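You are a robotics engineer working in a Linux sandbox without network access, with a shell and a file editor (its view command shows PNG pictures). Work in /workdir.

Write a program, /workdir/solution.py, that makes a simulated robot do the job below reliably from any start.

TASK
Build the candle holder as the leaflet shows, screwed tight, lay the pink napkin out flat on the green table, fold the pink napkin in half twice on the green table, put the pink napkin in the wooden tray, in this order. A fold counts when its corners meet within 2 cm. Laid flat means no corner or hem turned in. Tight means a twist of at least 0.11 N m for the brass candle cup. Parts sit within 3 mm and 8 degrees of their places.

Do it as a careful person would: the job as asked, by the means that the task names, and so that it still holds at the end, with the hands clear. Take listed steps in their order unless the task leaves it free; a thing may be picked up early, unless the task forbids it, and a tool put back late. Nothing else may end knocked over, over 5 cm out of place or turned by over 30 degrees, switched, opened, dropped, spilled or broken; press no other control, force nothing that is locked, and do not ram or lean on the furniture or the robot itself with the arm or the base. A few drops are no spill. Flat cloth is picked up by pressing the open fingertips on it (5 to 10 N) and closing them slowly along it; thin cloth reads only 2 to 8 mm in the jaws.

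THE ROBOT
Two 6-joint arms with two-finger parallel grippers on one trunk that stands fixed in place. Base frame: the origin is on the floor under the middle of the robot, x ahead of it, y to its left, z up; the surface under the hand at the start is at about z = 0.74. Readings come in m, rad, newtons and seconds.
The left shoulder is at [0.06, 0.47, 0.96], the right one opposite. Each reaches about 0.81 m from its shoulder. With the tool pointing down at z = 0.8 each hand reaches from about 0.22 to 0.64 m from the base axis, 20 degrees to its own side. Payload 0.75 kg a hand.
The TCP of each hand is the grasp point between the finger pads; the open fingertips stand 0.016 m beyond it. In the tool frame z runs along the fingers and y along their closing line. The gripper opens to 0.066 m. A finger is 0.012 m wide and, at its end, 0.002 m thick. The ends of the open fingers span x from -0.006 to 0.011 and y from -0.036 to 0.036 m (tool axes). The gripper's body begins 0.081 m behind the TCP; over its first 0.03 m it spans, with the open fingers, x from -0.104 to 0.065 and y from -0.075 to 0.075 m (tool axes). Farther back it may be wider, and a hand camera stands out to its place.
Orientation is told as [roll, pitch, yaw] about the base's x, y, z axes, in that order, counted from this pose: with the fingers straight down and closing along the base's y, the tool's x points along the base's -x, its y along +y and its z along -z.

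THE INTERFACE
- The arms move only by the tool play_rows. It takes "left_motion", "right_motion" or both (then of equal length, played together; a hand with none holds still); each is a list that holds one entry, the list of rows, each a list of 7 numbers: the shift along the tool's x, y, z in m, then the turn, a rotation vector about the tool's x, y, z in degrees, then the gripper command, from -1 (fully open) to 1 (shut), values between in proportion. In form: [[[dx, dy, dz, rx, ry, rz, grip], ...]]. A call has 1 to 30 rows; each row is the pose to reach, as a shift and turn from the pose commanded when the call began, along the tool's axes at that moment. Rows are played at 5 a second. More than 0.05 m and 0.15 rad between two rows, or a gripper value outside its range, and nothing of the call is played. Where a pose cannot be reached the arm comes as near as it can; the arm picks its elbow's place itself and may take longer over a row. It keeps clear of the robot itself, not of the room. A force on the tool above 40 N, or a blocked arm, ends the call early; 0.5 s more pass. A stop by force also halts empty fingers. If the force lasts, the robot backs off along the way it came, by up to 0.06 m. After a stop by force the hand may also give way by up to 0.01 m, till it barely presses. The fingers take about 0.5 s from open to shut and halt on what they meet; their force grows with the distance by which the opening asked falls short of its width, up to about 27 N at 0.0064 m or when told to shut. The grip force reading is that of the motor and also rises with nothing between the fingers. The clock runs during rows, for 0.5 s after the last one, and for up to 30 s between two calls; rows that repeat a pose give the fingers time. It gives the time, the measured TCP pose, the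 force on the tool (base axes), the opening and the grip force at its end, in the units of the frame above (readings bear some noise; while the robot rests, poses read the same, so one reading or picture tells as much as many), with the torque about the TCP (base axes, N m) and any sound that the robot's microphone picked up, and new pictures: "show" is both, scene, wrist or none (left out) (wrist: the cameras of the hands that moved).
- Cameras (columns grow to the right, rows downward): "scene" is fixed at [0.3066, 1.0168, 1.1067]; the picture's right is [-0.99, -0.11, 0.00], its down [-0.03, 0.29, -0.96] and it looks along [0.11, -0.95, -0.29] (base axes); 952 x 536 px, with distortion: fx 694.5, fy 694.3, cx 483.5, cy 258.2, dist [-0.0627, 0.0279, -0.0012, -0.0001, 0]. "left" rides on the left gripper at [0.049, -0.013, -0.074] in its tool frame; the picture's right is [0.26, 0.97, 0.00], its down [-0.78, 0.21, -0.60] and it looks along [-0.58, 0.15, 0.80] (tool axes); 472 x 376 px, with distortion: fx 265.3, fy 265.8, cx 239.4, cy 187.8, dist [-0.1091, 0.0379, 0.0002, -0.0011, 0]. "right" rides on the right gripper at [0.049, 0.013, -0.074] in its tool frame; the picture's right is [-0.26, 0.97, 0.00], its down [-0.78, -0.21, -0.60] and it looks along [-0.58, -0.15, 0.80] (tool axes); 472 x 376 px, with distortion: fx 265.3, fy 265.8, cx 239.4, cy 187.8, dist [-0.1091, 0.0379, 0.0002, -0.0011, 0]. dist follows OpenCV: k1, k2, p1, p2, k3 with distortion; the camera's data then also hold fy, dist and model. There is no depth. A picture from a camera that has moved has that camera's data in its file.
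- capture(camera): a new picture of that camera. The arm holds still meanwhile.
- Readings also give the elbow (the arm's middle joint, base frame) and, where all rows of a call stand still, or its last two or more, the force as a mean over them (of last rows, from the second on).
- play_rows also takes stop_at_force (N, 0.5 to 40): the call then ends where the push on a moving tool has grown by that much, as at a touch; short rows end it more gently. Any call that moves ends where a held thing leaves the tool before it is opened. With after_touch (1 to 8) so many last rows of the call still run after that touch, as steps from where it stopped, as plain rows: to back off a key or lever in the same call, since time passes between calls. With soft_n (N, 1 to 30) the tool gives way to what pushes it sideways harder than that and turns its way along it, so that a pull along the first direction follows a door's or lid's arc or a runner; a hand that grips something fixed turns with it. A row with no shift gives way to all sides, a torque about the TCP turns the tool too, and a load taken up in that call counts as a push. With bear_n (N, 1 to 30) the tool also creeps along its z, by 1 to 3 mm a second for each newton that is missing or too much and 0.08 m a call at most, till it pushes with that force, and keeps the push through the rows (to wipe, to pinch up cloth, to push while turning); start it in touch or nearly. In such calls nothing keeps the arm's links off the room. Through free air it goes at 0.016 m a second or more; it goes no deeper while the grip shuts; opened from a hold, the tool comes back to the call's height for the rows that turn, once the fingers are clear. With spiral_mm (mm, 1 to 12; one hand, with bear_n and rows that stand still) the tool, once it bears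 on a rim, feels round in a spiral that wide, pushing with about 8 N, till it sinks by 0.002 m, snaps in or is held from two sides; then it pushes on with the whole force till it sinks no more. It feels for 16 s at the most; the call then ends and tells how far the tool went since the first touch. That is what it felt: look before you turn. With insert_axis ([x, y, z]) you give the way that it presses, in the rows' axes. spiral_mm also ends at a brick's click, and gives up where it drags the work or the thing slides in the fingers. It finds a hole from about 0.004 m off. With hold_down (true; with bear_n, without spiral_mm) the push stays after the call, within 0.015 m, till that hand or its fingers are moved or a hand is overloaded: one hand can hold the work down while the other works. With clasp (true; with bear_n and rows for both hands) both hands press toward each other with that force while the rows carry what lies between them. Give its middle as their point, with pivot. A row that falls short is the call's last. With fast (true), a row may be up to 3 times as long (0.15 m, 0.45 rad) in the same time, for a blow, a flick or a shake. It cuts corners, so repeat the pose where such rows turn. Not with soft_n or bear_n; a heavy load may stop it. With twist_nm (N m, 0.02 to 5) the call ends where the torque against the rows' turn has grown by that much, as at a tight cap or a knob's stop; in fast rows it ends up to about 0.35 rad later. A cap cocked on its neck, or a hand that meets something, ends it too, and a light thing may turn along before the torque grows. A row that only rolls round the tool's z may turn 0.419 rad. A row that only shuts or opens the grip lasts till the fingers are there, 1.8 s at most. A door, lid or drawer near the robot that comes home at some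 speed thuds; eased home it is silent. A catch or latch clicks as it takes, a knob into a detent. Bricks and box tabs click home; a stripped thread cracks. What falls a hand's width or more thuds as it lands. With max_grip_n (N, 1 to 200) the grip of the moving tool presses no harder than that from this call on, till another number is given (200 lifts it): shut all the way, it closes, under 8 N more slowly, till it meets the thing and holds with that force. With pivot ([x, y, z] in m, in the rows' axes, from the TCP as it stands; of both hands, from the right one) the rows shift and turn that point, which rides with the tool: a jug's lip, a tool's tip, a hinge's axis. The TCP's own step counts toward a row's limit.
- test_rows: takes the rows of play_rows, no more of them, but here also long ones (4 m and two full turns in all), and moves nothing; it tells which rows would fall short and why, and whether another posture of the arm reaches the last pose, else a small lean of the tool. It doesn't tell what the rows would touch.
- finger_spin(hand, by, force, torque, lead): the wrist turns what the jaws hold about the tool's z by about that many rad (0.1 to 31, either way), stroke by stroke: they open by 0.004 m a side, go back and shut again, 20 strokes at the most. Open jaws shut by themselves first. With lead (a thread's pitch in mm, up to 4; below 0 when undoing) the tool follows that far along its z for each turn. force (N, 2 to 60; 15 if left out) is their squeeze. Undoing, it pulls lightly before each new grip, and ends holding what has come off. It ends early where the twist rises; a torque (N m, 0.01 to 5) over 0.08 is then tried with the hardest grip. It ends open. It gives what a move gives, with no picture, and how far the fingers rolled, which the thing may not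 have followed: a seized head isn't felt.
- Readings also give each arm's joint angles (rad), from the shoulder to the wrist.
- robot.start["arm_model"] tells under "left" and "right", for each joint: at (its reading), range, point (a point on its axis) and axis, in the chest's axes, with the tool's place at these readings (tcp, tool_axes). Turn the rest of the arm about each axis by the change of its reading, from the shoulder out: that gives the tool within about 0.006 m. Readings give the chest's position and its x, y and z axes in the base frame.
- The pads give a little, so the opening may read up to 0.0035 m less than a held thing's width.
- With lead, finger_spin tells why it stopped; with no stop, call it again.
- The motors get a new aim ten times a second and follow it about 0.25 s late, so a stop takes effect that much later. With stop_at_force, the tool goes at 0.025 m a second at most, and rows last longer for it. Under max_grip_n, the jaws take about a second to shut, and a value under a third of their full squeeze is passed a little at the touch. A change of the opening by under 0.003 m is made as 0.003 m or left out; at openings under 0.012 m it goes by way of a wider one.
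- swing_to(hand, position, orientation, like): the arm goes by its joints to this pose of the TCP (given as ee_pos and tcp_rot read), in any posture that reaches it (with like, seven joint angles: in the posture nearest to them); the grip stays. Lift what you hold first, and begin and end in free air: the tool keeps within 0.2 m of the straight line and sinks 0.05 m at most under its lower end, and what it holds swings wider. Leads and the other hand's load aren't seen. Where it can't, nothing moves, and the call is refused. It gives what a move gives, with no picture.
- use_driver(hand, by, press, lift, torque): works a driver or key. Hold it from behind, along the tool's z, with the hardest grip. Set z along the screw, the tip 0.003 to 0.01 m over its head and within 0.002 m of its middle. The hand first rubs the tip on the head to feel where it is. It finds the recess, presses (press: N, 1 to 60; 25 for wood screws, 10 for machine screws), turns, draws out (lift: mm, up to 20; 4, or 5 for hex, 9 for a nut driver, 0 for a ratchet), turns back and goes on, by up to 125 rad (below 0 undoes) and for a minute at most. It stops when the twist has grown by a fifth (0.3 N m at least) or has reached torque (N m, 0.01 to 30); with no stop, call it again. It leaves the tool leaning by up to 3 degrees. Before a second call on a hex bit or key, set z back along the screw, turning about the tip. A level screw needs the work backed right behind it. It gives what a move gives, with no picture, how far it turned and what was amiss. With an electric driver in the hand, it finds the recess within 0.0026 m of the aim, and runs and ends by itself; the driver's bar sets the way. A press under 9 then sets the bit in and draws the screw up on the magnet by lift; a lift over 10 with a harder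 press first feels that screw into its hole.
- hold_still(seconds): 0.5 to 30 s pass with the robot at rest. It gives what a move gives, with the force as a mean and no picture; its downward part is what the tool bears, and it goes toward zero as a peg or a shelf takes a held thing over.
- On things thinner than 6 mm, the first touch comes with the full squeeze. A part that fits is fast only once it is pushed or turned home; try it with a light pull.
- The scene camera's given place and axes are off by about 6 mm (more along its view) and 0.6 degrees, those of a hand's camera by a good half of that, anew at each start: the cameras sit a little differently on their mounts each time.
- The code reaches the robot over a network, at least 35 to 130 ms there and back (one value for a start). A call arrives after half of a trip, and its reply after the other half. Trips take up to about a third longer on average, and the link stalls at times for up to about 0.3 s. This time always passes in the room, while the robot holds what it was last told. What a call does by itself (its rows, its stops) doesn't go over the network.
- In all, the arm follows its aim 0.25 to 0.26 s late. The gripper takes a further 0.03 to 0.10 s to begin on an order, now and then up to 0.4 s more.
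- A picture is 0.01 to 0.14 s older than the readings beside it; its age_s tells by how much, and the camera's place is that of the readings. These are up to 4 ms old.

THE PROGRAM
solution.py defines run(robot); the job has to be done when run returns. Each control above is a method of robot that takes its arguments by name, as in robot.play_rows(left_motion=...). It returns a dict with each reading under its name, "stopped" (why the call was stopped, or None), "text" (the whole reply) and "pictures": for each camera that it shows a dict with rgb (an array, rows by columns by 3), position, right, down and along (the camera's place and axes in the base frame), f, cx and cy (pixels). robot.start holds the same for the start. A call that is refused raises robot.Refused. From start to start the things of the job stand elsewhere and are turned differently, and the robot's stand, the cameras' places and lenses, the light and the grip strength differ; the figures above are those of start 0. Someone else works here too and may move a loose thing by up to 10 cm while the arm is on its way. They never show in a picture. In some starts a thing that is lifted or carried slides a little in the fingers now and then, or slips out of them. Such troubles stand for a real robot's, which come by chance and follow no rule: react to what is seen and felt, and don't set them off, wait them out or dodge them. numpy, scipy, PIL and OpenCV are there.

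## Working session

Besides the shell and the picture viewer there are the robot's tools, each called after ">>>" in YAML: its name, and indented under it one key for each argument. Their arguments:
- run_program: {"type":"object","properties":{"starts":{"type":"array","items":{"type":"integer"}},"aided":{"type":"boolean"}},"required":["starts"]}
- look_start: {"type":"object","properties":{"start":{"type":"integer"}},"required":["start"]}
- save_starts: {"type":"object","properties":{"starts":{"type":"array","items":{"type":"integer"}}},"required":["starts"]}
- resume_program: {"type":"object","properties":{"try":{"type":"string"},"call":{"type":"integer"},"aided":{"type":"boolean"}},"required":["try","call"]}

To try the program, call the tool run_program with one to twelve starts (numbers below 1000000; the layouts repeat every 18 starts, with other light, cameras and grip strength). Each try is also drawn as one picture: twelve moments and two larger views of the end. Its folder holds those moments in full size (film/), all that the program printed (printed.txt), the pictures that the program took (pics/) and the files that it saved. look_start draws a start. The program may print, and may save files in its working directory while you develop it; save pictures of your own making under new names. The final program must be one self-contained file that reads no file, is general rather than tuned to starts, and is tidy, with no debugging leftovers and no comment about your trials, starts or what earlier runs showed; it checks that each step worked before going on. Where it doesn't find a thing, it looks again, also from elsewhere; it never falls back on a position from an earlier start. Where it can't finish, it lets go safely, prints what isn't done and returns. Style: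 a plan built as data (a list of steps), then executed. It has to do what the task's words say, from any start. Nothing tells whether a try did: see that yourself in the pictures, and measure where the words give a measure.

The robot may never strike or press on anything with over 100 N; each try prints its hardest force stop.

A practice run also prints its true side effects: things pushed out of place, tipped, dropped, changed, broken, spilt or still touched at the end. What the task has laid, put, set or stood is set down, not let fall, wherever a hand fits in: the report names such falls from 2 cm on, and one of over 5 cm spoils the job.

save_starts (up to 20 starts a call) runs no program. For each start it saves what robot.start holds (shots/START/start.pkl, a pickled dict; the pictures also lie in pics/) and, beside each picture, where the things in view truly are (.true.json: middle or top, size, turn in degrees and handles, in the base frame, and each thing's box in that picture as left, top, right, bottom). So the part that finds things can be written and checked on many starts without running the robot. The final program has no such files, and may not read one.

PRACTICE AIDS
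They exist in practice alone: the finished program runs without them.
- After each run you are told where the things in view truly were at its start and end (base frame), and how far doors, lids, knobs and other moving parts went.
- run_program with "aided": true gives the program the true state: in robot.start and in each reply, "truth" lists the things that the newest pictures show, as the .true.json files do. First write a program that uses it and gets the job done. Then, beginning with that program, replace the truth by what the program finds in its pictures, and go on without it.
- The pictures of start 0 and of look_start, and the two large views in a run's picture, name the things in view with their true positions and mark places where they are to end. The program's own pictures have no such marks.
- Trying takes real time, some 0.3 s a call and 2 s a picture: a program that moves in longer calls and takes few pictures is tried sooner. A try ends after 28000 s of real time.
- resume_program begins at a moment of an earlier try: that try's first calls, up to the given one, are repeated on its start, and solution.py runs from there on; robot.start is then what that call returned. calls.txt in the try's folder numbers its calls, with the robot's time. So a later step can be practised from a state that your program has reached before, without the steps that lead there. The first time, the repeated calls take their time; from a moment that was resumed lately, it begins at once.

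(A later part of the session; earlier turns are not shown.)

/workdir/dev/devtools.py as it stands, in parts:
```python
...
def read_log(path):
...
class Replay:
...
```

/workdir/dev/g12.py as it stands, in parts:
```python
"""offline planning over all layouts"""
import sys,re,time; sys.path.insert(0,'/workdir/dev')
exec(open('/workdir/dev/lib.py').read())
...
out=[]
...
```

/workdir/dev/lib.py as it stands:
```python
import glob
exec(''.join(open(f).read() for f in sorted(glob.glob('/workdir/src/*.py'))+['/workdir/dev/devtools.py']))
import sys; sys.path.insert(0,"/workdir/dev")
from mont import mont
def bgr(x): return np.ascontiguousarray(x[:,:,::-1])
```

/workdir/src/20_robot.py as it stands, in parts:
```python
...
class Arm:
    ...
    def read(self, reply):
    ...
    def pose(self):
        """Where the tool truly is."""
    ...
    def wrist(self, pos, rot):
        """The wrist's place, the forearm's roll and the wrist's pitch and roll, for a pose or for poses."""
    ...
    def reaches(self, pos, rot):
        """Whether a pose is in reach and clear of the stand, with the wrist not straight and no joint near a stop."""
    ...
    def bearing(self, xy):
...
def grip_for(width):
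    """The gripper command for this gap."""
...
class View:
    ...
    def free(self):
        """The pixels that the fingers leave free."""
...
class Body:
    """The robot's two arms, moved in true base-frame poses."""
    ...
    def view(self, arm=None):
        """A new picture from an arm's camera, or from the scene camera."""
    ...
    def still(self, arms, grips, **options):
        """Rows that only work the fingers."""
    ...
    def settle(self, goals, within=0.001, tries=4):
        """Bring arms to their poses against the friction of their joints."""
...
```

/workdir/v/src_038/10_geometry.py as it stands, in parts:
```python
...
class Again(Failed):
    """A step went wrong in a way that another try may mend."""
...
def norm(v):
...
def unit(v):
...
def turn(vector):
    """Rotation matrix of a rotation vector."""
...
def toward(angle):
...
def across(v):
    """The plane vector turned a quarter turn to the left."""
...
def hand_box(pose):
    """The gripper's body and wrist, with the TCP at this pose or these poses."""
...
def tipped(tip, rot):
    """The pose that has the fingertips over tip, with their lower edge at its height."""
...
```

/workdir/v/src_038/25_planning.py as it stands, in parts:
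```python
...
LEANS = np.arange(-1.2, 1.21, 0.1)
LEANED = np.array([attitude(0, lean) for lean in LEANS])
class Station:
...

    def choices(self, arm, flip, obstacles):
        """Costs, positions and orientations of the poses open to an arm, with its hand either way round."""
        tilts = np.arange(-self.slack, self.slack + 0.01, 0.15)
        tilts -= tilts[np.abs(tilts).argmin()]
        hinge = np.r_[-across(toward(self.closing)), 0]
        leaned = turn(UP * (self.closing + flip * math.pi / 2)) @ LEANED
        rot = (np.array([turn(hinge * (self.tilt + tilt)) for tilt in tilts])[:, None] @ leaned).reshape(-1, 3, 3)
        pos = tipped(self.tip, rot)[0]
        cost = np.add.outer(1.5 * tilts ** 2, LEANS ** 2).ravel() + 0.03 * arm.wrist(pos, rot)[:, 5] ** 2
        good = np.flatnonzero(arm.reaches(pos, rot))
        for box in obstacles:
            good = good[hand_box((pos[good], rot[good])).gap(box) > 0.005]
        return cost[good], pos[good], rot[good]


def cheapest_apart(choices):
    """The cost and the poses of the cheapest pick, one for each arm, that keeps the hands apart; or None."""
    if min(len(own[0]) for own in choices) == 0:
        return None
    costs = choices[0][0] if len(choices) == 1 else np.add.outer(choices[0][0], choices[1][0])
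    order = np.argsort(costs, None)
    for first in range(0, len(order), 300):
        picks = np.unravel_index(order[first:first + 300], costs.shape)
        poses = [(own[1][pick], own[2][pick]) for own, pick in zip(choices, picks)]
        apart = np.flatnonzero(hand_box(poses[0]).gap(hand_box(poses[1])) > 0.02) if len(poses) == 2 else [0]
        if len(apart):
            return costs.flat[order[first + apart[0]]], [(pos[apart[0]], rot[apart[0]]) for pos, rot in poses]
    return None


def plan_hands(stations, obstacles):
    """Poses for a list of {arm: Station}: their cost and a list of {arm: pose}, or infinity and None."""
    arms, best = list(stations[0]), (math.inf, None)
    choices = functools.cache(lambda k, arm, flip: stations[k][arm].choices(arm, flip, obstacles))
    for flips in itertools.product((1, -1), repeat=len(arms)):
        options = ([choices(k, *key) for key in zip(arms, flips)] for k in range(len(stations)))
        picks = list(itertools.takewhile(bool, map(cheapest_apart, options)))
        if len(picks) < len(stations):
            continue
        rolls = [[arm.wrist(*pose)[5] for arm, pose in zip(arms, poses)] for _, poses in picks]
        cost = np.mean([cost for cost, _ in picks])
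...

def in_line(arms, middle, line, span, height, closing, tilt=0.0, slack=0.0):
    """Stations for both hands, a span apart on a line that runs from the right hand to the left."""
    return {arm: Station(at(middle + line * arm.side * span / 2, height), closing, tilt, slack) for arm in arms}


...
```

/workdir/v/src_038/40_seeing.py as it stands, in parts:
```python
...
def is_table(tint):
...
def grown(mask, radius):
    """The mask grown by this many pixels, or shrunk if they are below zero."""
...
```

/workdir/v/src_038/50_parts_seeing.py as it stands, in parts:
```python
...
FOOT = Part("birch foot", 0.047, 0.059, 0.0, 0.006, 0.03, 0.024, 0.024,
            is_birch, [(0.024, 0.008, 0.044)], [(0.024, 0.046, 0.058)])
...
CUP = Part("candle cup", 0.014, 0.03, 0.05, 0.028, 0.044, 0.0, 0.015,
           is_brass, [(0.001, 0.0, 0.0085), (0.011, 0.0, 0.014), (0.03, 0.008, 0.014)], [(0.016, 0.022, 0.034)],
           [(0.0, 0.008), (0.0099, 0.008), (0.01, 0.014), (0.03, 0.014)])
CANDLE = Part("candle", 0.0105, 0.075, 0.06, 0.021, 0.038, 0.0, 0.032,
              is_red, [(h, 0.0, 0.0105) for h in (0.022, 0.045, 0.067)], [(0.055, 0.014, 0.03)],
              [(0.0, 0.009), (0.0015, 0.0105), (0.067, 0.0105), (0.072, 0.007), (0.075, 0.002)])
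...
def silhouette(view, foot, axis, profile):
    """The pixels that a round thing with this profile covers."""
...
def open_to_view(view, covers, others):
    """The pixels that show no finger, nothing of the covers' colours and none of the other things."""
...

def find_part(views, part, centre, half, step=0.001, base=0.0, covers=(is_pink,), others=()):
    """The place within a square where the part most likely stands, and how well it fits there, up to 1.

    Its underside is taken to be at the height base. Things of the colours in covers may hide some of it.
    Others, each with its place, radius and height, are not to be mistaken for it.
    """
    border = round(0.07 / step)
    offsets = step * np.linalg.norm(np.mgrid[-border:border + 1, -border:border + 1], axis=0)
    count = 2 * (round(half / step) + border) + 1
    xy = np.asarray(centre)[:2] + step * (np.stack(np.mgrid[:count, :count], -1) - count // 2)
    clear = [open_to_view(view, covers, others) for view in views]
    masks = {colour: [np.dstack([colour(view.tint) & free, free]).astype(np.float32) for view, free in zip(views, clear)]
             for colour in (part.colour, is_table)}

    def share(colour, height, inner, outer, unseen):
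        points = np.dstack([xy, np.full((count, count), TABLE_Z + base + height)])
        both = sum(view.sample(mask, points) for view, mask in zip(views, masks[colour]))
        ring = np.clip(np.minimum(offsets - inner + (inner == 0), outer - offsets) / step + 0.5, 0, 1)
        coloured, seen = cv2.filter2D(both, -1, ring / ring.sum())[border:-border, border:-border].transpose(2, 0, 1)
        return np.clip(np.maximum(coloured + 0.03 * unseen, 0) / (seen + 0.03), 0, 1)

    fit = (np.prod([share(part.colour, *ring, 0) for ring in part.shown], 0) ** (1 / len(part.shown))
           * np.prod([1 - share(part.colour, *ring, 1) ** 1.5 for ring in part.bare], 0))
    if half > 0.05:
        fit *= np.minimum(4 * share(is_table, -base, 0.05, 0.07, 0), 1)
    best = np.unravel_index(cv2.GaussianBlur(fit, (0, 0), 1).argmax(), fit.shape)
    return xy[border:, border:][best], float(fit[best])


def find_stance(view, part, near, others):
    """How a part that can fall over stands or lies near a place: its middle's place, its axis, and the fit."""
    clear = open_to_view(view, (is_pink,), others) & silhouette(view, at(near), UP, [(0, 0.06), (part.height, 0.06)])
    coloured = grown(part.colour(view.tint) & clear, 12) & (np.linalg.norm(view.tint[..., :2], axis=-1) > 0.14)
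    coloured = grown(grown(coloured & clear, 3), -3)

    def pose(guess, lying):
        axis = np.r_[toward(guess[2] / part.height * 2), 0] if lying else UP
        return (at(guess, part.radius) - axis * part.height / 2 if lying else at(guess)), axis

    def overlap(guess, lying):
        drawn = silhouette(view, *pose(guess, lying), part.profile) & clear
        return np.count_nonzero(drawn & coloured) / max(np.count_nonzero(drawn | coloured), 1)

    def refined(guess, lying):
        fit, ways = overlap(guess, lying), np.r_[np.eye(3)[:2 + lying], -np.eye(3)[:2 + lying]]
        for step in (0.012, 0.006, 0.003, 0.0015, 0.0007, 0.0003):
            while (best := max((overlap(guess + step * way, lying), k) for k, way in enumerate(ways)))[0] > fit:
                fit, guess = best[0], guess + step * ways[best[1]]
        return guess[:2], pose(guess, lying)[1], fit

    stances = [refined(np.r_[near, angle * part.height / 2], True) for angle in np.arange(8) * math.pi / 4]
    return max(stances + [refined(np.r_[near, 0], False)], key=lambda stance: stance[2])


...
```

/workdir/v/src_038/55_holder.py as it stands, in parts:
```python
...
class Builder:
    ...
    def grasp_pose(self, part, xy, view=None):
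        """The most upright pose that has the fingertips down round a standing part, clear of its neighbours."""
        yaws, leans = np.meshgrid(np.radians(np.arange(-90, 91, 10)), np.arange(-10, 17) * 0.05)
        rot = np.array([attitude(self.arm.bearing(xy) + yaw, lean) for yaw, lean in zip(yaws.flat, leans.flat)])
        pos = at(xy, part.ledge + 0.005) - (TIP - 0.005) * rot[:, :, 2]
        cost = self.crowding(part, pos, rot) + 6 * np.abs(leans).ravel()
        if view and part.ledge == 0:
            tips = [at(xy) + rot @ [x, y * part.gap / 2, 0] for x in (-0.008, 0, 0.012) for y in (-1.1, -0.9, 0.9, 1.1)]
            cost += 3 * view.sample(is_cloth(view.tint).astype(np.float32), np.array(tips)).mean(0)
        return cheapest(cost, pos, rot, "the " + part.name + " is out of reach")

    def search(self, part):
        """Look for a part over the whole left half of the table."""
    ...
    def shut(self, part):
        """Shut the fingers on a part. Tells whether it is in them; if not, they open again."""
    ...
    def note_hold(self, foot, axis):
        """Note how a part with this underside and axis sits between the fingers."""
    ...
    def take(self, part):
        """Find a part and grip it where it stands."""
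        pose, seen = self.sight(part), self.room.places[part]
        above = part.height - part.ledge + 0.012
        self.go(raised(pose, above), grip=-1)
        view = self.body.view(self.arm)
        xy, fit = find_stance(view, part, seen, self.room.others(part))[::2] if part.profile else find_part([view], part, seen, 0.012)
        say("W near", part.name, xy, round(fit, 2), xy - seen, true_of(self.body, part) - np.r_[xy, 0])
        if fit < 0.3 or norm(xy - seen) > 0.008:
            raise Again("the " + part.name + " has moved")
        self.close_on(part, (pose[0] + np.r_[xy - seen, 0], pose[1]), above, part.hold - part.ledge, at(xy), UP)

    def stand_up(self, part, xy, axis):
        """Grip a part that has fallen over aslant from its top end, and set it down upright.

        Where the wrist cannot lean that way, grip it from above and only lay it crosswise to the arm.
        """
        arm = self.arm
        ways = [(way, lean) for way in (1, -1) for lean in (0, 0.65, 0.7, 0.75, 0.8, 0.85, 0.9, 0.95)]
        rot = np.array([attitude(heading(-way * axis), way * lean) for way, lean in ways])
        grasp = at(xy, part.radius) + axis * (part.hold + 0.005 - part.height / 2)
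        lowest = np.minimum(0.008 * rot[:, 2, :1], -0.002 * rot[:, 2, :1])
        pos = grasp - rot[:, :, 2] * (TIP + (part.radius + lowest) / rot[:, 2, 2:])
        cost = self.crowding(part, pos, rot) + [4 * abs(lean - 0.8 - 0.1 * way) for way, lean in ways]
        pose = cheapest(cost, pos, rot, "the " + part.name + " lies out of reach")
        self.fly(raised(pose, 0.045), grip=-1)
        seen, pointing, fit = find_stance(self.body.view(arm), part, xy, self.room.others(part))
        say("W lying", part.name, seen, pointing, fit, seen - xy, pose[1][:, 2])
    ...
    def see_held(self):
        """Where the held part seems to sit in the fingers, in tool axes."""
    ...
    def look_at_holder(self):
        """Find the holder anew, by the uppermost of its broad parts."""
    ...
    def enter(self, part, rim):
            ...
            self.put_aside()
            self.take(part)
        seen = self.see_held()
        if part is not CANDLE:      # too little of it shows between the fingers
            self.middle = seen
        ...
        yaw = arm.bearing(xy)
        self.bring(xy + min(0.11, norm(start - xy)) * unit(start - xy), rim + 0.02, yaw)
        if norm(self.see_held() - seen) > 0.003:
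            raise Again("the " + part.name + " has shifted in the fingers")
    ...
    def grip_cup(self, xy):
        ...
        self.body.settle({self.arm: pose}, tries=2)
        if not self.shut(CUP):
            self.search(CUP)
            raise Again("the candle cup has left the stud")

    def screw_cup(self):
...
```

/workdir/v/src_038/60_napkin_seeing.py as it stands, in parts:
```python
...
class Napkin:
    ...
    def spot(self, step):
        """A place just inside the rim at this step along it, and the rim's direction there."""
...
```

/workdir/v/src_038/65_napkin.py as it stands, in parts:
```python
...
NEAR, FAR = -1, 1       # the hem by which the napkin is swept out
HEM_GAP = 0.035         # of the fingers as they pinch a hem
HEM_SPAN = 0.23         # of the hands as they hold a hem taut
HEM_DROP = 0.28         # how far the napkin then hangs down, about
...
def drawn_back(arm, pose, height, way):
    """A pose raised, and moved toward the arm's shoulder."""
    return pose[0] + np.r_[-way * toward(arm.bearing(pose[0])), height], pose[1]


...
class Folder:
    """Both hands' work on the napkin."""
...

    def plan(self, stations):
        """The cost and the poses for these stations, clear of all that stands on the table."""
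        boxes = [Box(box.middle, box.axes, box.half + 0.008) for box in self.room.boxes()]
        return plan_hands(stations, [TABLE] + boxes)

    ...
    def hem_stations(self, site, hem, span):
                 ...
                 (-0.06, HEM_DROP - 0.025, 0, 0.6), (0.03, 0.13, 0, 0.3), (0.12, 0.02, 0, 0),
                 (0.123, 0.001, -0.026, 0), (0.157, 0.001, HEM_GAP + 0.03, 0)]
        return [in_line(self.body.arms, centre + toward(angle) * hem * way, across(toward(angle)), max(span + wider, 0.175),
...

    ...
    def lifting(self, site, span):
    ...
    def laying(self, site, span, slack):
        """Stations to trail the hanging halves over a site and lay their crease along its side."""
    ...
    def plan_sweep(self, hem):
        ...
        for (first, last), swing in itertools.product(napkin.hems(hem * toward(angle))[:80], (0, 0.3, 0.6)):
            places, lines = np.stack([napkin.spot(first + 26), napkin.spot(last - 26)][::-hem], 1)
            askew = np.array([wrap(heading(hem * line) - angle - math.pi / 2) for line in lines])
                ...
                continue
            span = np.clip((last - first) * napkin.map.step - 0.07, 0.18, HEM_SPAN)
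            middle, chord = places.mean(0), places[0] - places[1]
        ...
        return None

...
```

```bash
cd /workdir; cat > dev/ed.py <<'E'
def sub(f,a,b,n=1):
    s=open('/workdir/'+f).read(); assert s.count(a)>=1,(f,a); assert n!=1 or s.count(a)==1,(f,a,s.count(a)); open('/workdir/'+f,'w').write(s.replace(a,b))
def cut(f,a,z,b):
    """replace from the start of a up to the start of z"""
    s=open('/workdir/'+f).read(); i=s.index(a); j=s.index(z,i+1) if z else len(s); open('/workdir/'+f,'w').write(s[:i]+b+s[j:])
R,PL,SE,PS,H,NS,N,P='src/20_robot.py','src/25_planning.py','src/40_seeing.py','src/50_parts_seeing.py','src/55_holder.py','src/60_napkin_seeing.py','src/65_napkin.py','src/80_plan.py'
E
python3 - <<'E'
exec(open('/workdir/dev/ed.py').read())
sub(PS,'''def find_part(views,''','''def over_table(view):
    """The pixels within the outline of the table top."""
    patches = cv2.findContours(grown(is_table(view.tint) & view.free, -3).astype(np.uint8), cv2.RETR_EXTERNAL, cv2.CHAIN_APPROX_SIMPLE)[0]
    mask = np.zeros(view.free.shape, np.uint8)
    if patches:
        cv2.fillConvexPoly(mask, cv2.convexHull(max(patches, key=cv2.contourArea)), 1)
    return mask > 0


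def find_part(views,''')
sub(PS,'''    clear = open_to_view(view, (is_pink,), others) & silhouette(view, at(near), UP, [(0, 0.06), (part.height, 0.06)])
''','''    clear = open_to_view(view, (is_pink,), others) & over_table(view)
    clear &= silhouette(view, at(near), UP, [(0, 0.06), (part.height, 0.06)])
''')
sub(H,'''        pos = at(xy, part.ledge + 0.005) - (TIP - 0.005) * rot[:, :, 2]
''','''        pos = at(xy, part.ledge + 0.005) - rot @ [0.001, 0, TIP - 0.005]
''')
sub(H,'''part.hold - part.ledge, at(xy), UP)

''','''part.hold - part.ledge, at(xy), UP)
        if part is CUP:
            self.centre_grip()

    def centre_grip(self):
        """Grip the part anew where it stands, if it sits so near an edge of the pads that it could spring out."""
        arm, part, seen = self.arm, self.held, self.see_held()
        off, foot = (seen - self.middle)[0], arm.pos + arm.rot @ seen
        if abs(off) > 0.003:
            self.held = None
            self.body.still([arm], [grip_for(part.gap)])
            self.body.settle({arm: (arm.pos + off * arm.rot[:, 0] * [1, 1, 0], arm.rot)}, tries=2)
            self.note_hold(foot, UP)
            if not self.shut(part):
                raise Again("the " + part.name + " is not in the fingers")

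''')
sub(H,'''        if norm(self.see_held() - seen) > 0.003:''','''        if norm(self.see_held() - seen) > (0.009 if part is CANDLE else 0.003):''')
sub(H,'''        if not self.shut(CUP):
            self.search(CUP)
            raise Again("the candle cup has left the stud")
''','''        if self.shut(CUP):
            return
        self.look_at_holder()
        if norm(self.room.places[FOOT] - xy) > 0.008:
            self.room.places[CUP] = self.room.places[FOOT]
            raise Again("the holder has moved")
        self.search(CUP)
        raise Again("the candle cup has left the stud")
''')
cut(PL,'    def choices(','def in_line','''    def choices(self, arm, flip, obstacles):
        """For each lean, the cost, position and orientation of an arm's best pose, with its hand this way round."""
        tilts = np.arange(-self.slack, self.slack + 0.01, 0.15)
        tilts -= tilts[np.abs(tilts).argmin()]
        hinge = np.r_[-across(toward(self.closing)), 0]
        leaned = turn(UP * (self.closing + flip * math.pi / 2)) @ LEANED
        rot = np.array([turn(hinge * (self.tilt + tilt)) for tilt in tilts])[:, None] @ leaned
        pos = tipped(self.tip, rot)[0]
        good = arm.reaches(pos, rot)
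        for box in obstacles:
            good[good] = hand_box((pos[good], rot[good])).gap(box) > 0.005
        cost = np.where(good, np.add.outer(1.5 * tilts ** 2, LEANS ** 2) + 0.03 * arm.wrist(pos, rot)[..., 5] ** 2, np.inf)
        best = cost.argmin(0), np.arange(len(LEANS))
        return cost[best], pos[best], rot[best]


def joint_cost(choices):
    """The cost of the arms' choices taken together, by their leans; infinite where the hands would meet."""
    cost = functools.reduce(np.add.outer, [own[0] for own in choices]).copy()
    if len(choices) == 2:
        picks = np.nonzero(np.isfinite(cost))
        first, second = (hand_box((pos[pick], rot[pick])) for (_, pos, rot), pick in zip(choices, picks))
        cost[picks] += np.where(first.gap(second) > 0.02, 0, np.inf)
    return cost


def plan_hands(stations, obstacles, sway):
    """Poses for a list of {arm: Station}: their cost and a list of {arm: pose}, or infinity and None.

    From one station to the next, the lean of a hand changes by no more than sway.
    """
    arms, best = list(stations[0]), (math.inf, None)
    choices = functools.cache(lambda k, arm, flip: stations[k][arm].choices(arm, flip, obstacles))
    change = np.subtract.outer(LEANS, LEANS)
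    change = np.where(np.abs(change) < sway + 0.01, 0.3 * change ** 2, np.inf)
    for flips in itertools.product((1, -1), repeat=len(arms)):
        totals, reached = [], 0.0
        while len(totals) < len(stations) and np.isfinite(reached).any():
            reached = reached + joint_cost([choices(len(totals), *key) for key in zip(arms, flips)])
            totals.append(reached)
            for _ in arms:
                reached = (reached[..., None] + change).min(-2).T
        if not totals[-1].min() / len(stations) < best[0]:
            continue
        poses, ahead = [], 0.0
        for k in reversed(range(len(stations))):
            picks = np.unravel_index((totals[k] + ahead).argmin(), totals[k].shape)
            ahead = functools.reduce(np.add.outer, [change[pick] for pick in picks])
            poses.insert(0, {arm: tuple(own[pick] for own in choices(k, arm, flip)[1:]) for arm, flip, pick in zip(arms, flips, picks)})
        if np.abs(np.diff([[arm.wrist(*own[arm])[5] for arm in arms] for own in poses], axis=0)).max(initial=0) < 2:
            best = totals[-1].min() / len(stations), poses
    return best


''')
sub(N,'''    def plan(self, stations):''','''    def plan(self, stations, sway=2.4):''')
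sub(N,'plan_hands(stations, [TABLE] + boxes)','plan_hands(stations, [TABLE] + boxes, sway)')
sub(N,'HEM_GAP = 0.035 ','HEM_GAP = 0.05  ')
sub(N,'HEM_SPAN = 0.23 ','HEM_SPAN = 0.208')
sub(N,'(0.157, 0.001, HEM_GAP + 0.03, 0)','(0.157, 0.001, HEM_GAP + 0.037, 0)')
sub(N,'napkin.spot(first + 26), napkin.spot(last - 26)','napkin.spot(first + 30), napkin.spot(last - 30)')
sub(N,'- 0.07, 0.18, HEM_SPAN)','- 0.095, 0.175, HEM_SPAN)')
sub(N,'''    """A pose raised, and moved toward the arm's shoulder."""
    return pose[0] + np.r_[-way * toward(arm.bearing(pose[0])), height], pose[1]
''','''    """A pose raised, and moved toward the arm's shoulder but not over the stand."""
    pos = pose[0] + np.r_[-way * toward(arm.bearing(pose[0])), height]
    return np.maximum(pos, [min(pose[0][0], 0.26), -np.inf, -np.inf]), pose[1]
''')
E
cat dev/g12.py; ls runs/038_start{4,11,15}/state*; ls dev/cal
```

```text
"""offline planning over all layouts"""
import sys,re,time; sys.path.insert(0,'/workdir/dev')
exec(open('/workdir/dev/lib.py').read())
LEAF={1:((0.688,0.459),(0.709,0.021)),2:((0.655,0.47),(0.685,0.038)),4:((0.635,0.443),(0.699,0.024)),6:((0.522,0.27),(0.638,-0.137)),8:((0.687,0.378),(0.691,-0.069)),12:((0.6755,0.525),(0.67,0.095)),0:((0.666,0.397),(0.627,-0.034)),3:((0.694,0.409),(0.691,-0.015)),10:((0.758,0.416),(0.788,-0.023)),16:((0.723,0.348),(0.727,-0.083)),17:((0.614,0.456),(0.612,0.025)),11:((0.638,0.396),(0.686,-0.032)),7:((0.63,0.42),(0.71,0.0)),13:((0.69,0.52),(0.66,0.11)),14:((0.685,0.48),(0.685,0.06))}
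L=read_log('runs/006_start1'); body=Body(Replay(L[0][2]))
class N: pass
def fake(k):
    l=open('v/lay.txt').read().split('\n')[k]; front,ty,tx,tyy,ta=[float(x) for x in re.findall(r'-?\d+\.\d+',l)[:5]]
    r=Room.__new__(Room); r.tray=(np.array([tx-0.005,tyy]),math.radians(ta+90)); r.built=list(PARTS); r.places={p:np.array([max(0.36,front+0.09),ty+0.38]) for p in PARTS}
    a,b=map(np.array,LEAF.get(k,((front+0.41,ty+0.42),(front+0.41,ty)))); s=np.r_[unit(a-b),0]; n=np.r_[-across(s),0]; up=n*0.5+UP*0.866
    r.leaflet=Box(at((a+b)/2)+up*0.15,np.stack([s,up,np.cross(s,up)],1),(0.215,0.17,0.005))
    r.edge=np.array([[front-0.008,ty-0.5],[0.95,ty-0.5],[0.95,ty+0.5],[front-0.008,ty+0.5]],np.float32)[:,None]
    f=Folder.__new__(Folder); f.body=body; f.room=r; return f
def shape(f,c,a,hx,hy):
    n=Napkin.__new__(Napkin); n.quad=c+np.array([(-1,1),(-1,-1),(1,-1),(1,1)])*(hx,hy)@turn(UP*a)[:2,:2].T; n.area=4*hx*hy; n.middle,n.angle,n.sizes=fit_rectangle(n.quad); n.centre=c
    n.rim=np.concatenate([np.linspace(p,q,int(norm(p-q)*1000),endpoint=False) for p,q in zip(n.quad,np.roll(n.quad,-1,0))]); n.corners=[]; n.map=N(); n.map.step=0.001
    f.napkin=n; return n
out=[]
def say(*a):
    if a[0] in('W fold','W site'): out.append(a)
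    if a[0] in('W carry kind',): print(int(a[2]),end='')
class Stop(Exception): pass
for k in map(int,sys.argv[1:]) if len(sys.argv)>1 else range(18):
    f=fake(k); t=time.time(); print(k,end=' ')
    try:
        f.choose_site(); c,a=f.site; print('site',c,round(a,2),np.round(f.room.clearance(c,a,(0.16,0.16)),3),round(time.time()-t),end=' | ')
        shape(f,c,a,0.15,0.155); print([bool(f.plan_sweep(h)) for h in (NEAR,FAR)],end=' ')
        shape(f,c,a,0.16,0.16)
        f.fold=lambda *a:None; f.look=lambda:shape(f,*out[-1][2],0.08,0.16); f.fold_once(); print('f1',out[-1][2][0],round(out[-1][2][1],2),round(time.time()-t),end=' | ')
        f.look=lambda:shape(f,*out[-1][2],0.08,0.08); f.fold_again(); print('f2',out[-1][2][0],round(out[-1][2][1]-math.pi/2,2),round(out[-1][3],2),round(time.time()-t),end=' ')
        def stop(*a): raise Stop()
        f.pinch=stop
        for v in range(6):
            dev_variant=lambda b:v
            try: f.put_in_tray()
            except (Stop,Failed): pass
        print()
    except Failed as e: print('FAILED',e,round(time.time()-t))
runs/038_start11/state027.pkl
runs/038_start11/state028.pkl
runs/038_start11/state052.pkl
runs/038_start11/state069.pkl
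runs/038_start11/state269.pkl
runs/038_start11/state283.pkl
runs/038_start11/state365.pkl
runs/038_start11/state488.pkl
runs/038_start11/state502.pkl
runs/038_start11/state525.pkl
runs/038_start11/state543.pkl
runs/038_start11/state557.pkl
runs/038_start11/state571.pkl
runs/038_start15/state027.pkl
runs/038_start15/state028.pkl
runs/038_start15/state047.pkl
runs/038_start15/state053.pkl
runs/038_start15/state064.pkl
runs/038_start15/state101.pkl
runs/038_start15/state155.pkl
runs/038_start15/state189.pkl
runs/038_start15/state293.pkl
runs/038_start15/state302.pkl
runs/038_start15/state339.pkl
runs/038_start15/state446.pkl
runs/038_start15/state480.pkl
runs/038_start15/state527.pkl
runs/038_start15/state541.pkl
runs/038_start15/state607.pkl
runs/038_start15/state682.pkl
runs/038_start15/state696.pkl
runs/038_start4/state027.pkl
runs/038_start4/state028.pkl
runs/038_start4/state040.pkl
runs/038_start4/state062.pkl
runs/038_start4/state068.pkl
runs/038_start4/state089.pkl
runs/038_start4/state130.pkl
runs/038_start4/state166.pkl
runs/038_start4/state204.pkl
0.pkl
1.pkl
10.pkl
11.pkl
12.pkl
13.pkl
15.pkl
16.pkl
17.pkl
2.pkl
3.pkl
4.pkl
6.pkl
8.pkl
spots1.pk
spots12.pk
spots2.pk
spots3.pk
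spots4.pk
spots6.pk
spots8.pk
```

```bash
cd /workdir; cat > dev/q1.py <<'E'
exec(open('/workdir/dev/lib.py').read())
L=read_log('runs/038_start11'); body=Body(Replay(L[0][2]))
f=Folder.__new__(Folder); f.body=body; f.plan=lambda st,sway=2.4: plan_hands(st,[TABLE],sway)
def lean(p,a): # outward lean along the crease
    return round(math.asin(np.clip(-p[a][1][:2,2]@unit(p[a][0][:2]-sum(q[0][:2] for q in p.values())/2),-1,1)),1)
start=(np.array([0.412,0]),0.0)
for ang in (0.3,0.5,0.7,0.9,1.1):
  print('angle',ang)
  for y in (-0.04,0,0.04,0.08):
    row=[]
    for x in (0.38,0.41,0.44,0.47):
        site=np.array([x,y]),ang; s=''
        for sway,slack in ((0,0),(0,0.3),(0.2,0.3),(2,0.3)):
            mid=(start[0]+site[0]+0.15*toward(ang))/2,ang/2
            c,p=f.plan(f.lifting(start,0.288)+f.lifting(mid,0.288)[1:]+f.laying(site,0.288,slack),sway); s+='+' if p else '-'
        for span in (0.128,0.1):
            c,p=f.plan(f.lifting((site[0],ang+math.pi/2),-span),0)
            s+=' '+(str([lean(p[0],a) for a in body.arms]) if p else '[  -  -  ]')
        row.append(s.ljust(28))
    print(y,*row,sep=' | ')
E
time python3 dev/q1.py
```

```text
angle 0.3
-0.04 | -+++ [  -  -  ] [  -  -  ]   | -+++ [  -  -  ] [  -  -  ]   | ++++ [  -  -  ] [  -  -  ]   | ++++ [  -  -  ] [  -  -  ]  
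0 | -+++ [  -  -  ] [  -  -  ]   | -+++ [  -  -  ] [  -  -  ]   | ++++ [  -  -  ] [  -  -  ]   | ++++ [  -  -  ] [  -  -  ]  
0.04 | -+++ [0.1, 0.1] [0.3, 0.2]   | -+++ [-0.0, 0.2] [0.1, 0.4]  | ++++ [-0.2, 0.5] [-0.1, 0.6] | ++++ [  -  -  ] [  -  -  ]  
0.08 | -+++ [0.1, 0.1] [0.3, 0.2]   | ++++ [-0.0, 0.2] [0.1, 0.4]  | ++++ [-0.0, 0.2] [0.1, 0.4]  | ++++ [-0.2, 0.5] [-0.1, 0.6]
angle 0.5
-0.04 | -+++ [  -  -  ] [  -  -  ]   | -+++ [  -  -  ] [  -  -  ]   | ++++ [  -  -  ] [  -  -  ]   | ++++ [  -  -  ] [  -  -  ]  
0 | -+++ [0.1, 0.1] [  -  -  ]   | -+++ [  -  -  ] [  -  -  ]   | ++++ [  -  -  ] [  -  -  ]   | ++++ [  -  -  ] [  -  -  ]  
0.04 | -+++ [0.3, 0.3] [0.3, 0.2]   | -+++ [0.2, 0.4] [0.2, 0.3]   | ++++ [-0.1, 0.3] [-0.0, 0.5] | ---- [  -  -  ] [  -  -  ]  
0.08 | -+++ [0.3, 0.3] [0.3, 0.2]   | -+++ [0.3, 0.3] [0.2, 0.3]   | ---- [0.2, 0.4] [0.2, 0.3]   | ---- [-0.1, 0.3] [-0.0, 0.5]
angle 0.7
-0.04 | ---- [  -  -  ] [  -  -  ]   | -+++ [  -  -  ] [  -  -  ]   | ++++ [  -  -  ] [  -  -  ]   | ++++ [  -  -  ] [  -  -  ]  
0 | -+++ [0.3, 0.3] [0.2, 0.3]   | -+++ [0.1, 0.1] [0.1, 0.4]   | ++++ [  -  -  ] [  -  -  ]   | ---- [  -  -  ] [  -  -  ]  
0.04 | -+++ [0.3, 0.3] [0.4, 0.4]   | -+++ [0.3, 0.3] [0.3, 0.5]   | ---- [0.2, 0.4] [0.2, 0.3]   | ---- [  -  -  ] [  -  -  ]  
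0.08 | ---- [0.3, 0.3] [0.4, 0.4]   | ---- [0.3, 0.3] [0.4, 0.4]   | ---- [0.3, 0.3] [0.3, 0.5]   | ---- [0.1, 0.5] [0.1, 0.4]  
angle 0.9
-0.04 | ---- [0.3, 0.3] [0.6, 0.3]   | -+++ [  -  -  ] [  -  -  ]   | -+++ [  -  -  ] [  -  -  ]   | ---- [  -  -  ] [  -  -  ]  
0 | -+++ [0.3, 0.3] [0.4, 0.4]   | -+++ [0.3, 0.3] [0.4, 0.4]   | ---- [  -  -  ] [  -  -  ]   | ---- [  -  -  ] [  -  -  ]  
0.04 | ---- [0.3, 0.3] [0.4, 0.4]   | ---- [0.3, 0.3] [0.4, 0.4]   | ---- [0.3, 0.3] [0.4, 0.4]   | ---- [  -  -  ] [  -  -  ]  
0.08 | ---- [0.3, 0.3] [0.4, 0.4]   | ---- [0.3, 0.3] [0.4, 0.4]   | ---- [0.3, 0.3] [0.4, 0.4]   | ---- [0.3, 0.3] [0.3, 0.5]  
angle 1.1
-0.04 | ---- [0.3, 0.3] [0.4, 0.4]   | ---- [0.3, 0.3] [0.4, 0.4]   | ---- [0.4, 0.3] [0.5, 0.4]   | ---- [  -  -  ] [  -  -  ]  
0 | ---- [0.3, 0.3] [0.4, 0.4]   | ---- [0.3, 0.3] [0.4, 0.4]   | ---- [0.3, 0.3] [0.4, 0.4]   | ---- [0.3, 0.3] [0.5, 0.4]  
0.04 | ---- [0.3, 0.3] [0.4, 0.4]   | ---- [0.3, 0.3] [0.4, 0.4]   | ---- [0.3, 0.3] [0.4, 0.4]   | ---- [0.3, 0.3] [0.4, 0.4]  
0.08 | ---- [0.3, 0.3] [0.4, 0.4]   | ---- [0.3, 0.3] [0.4, 0.4]   | ---- [0.3, 0.3] [0.4, 0.4]   | ---- [0.3, 0.3] [0.4, 0.4]  
real	0m16.089s
user	0m15.960s
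sys	0m0.172s
```

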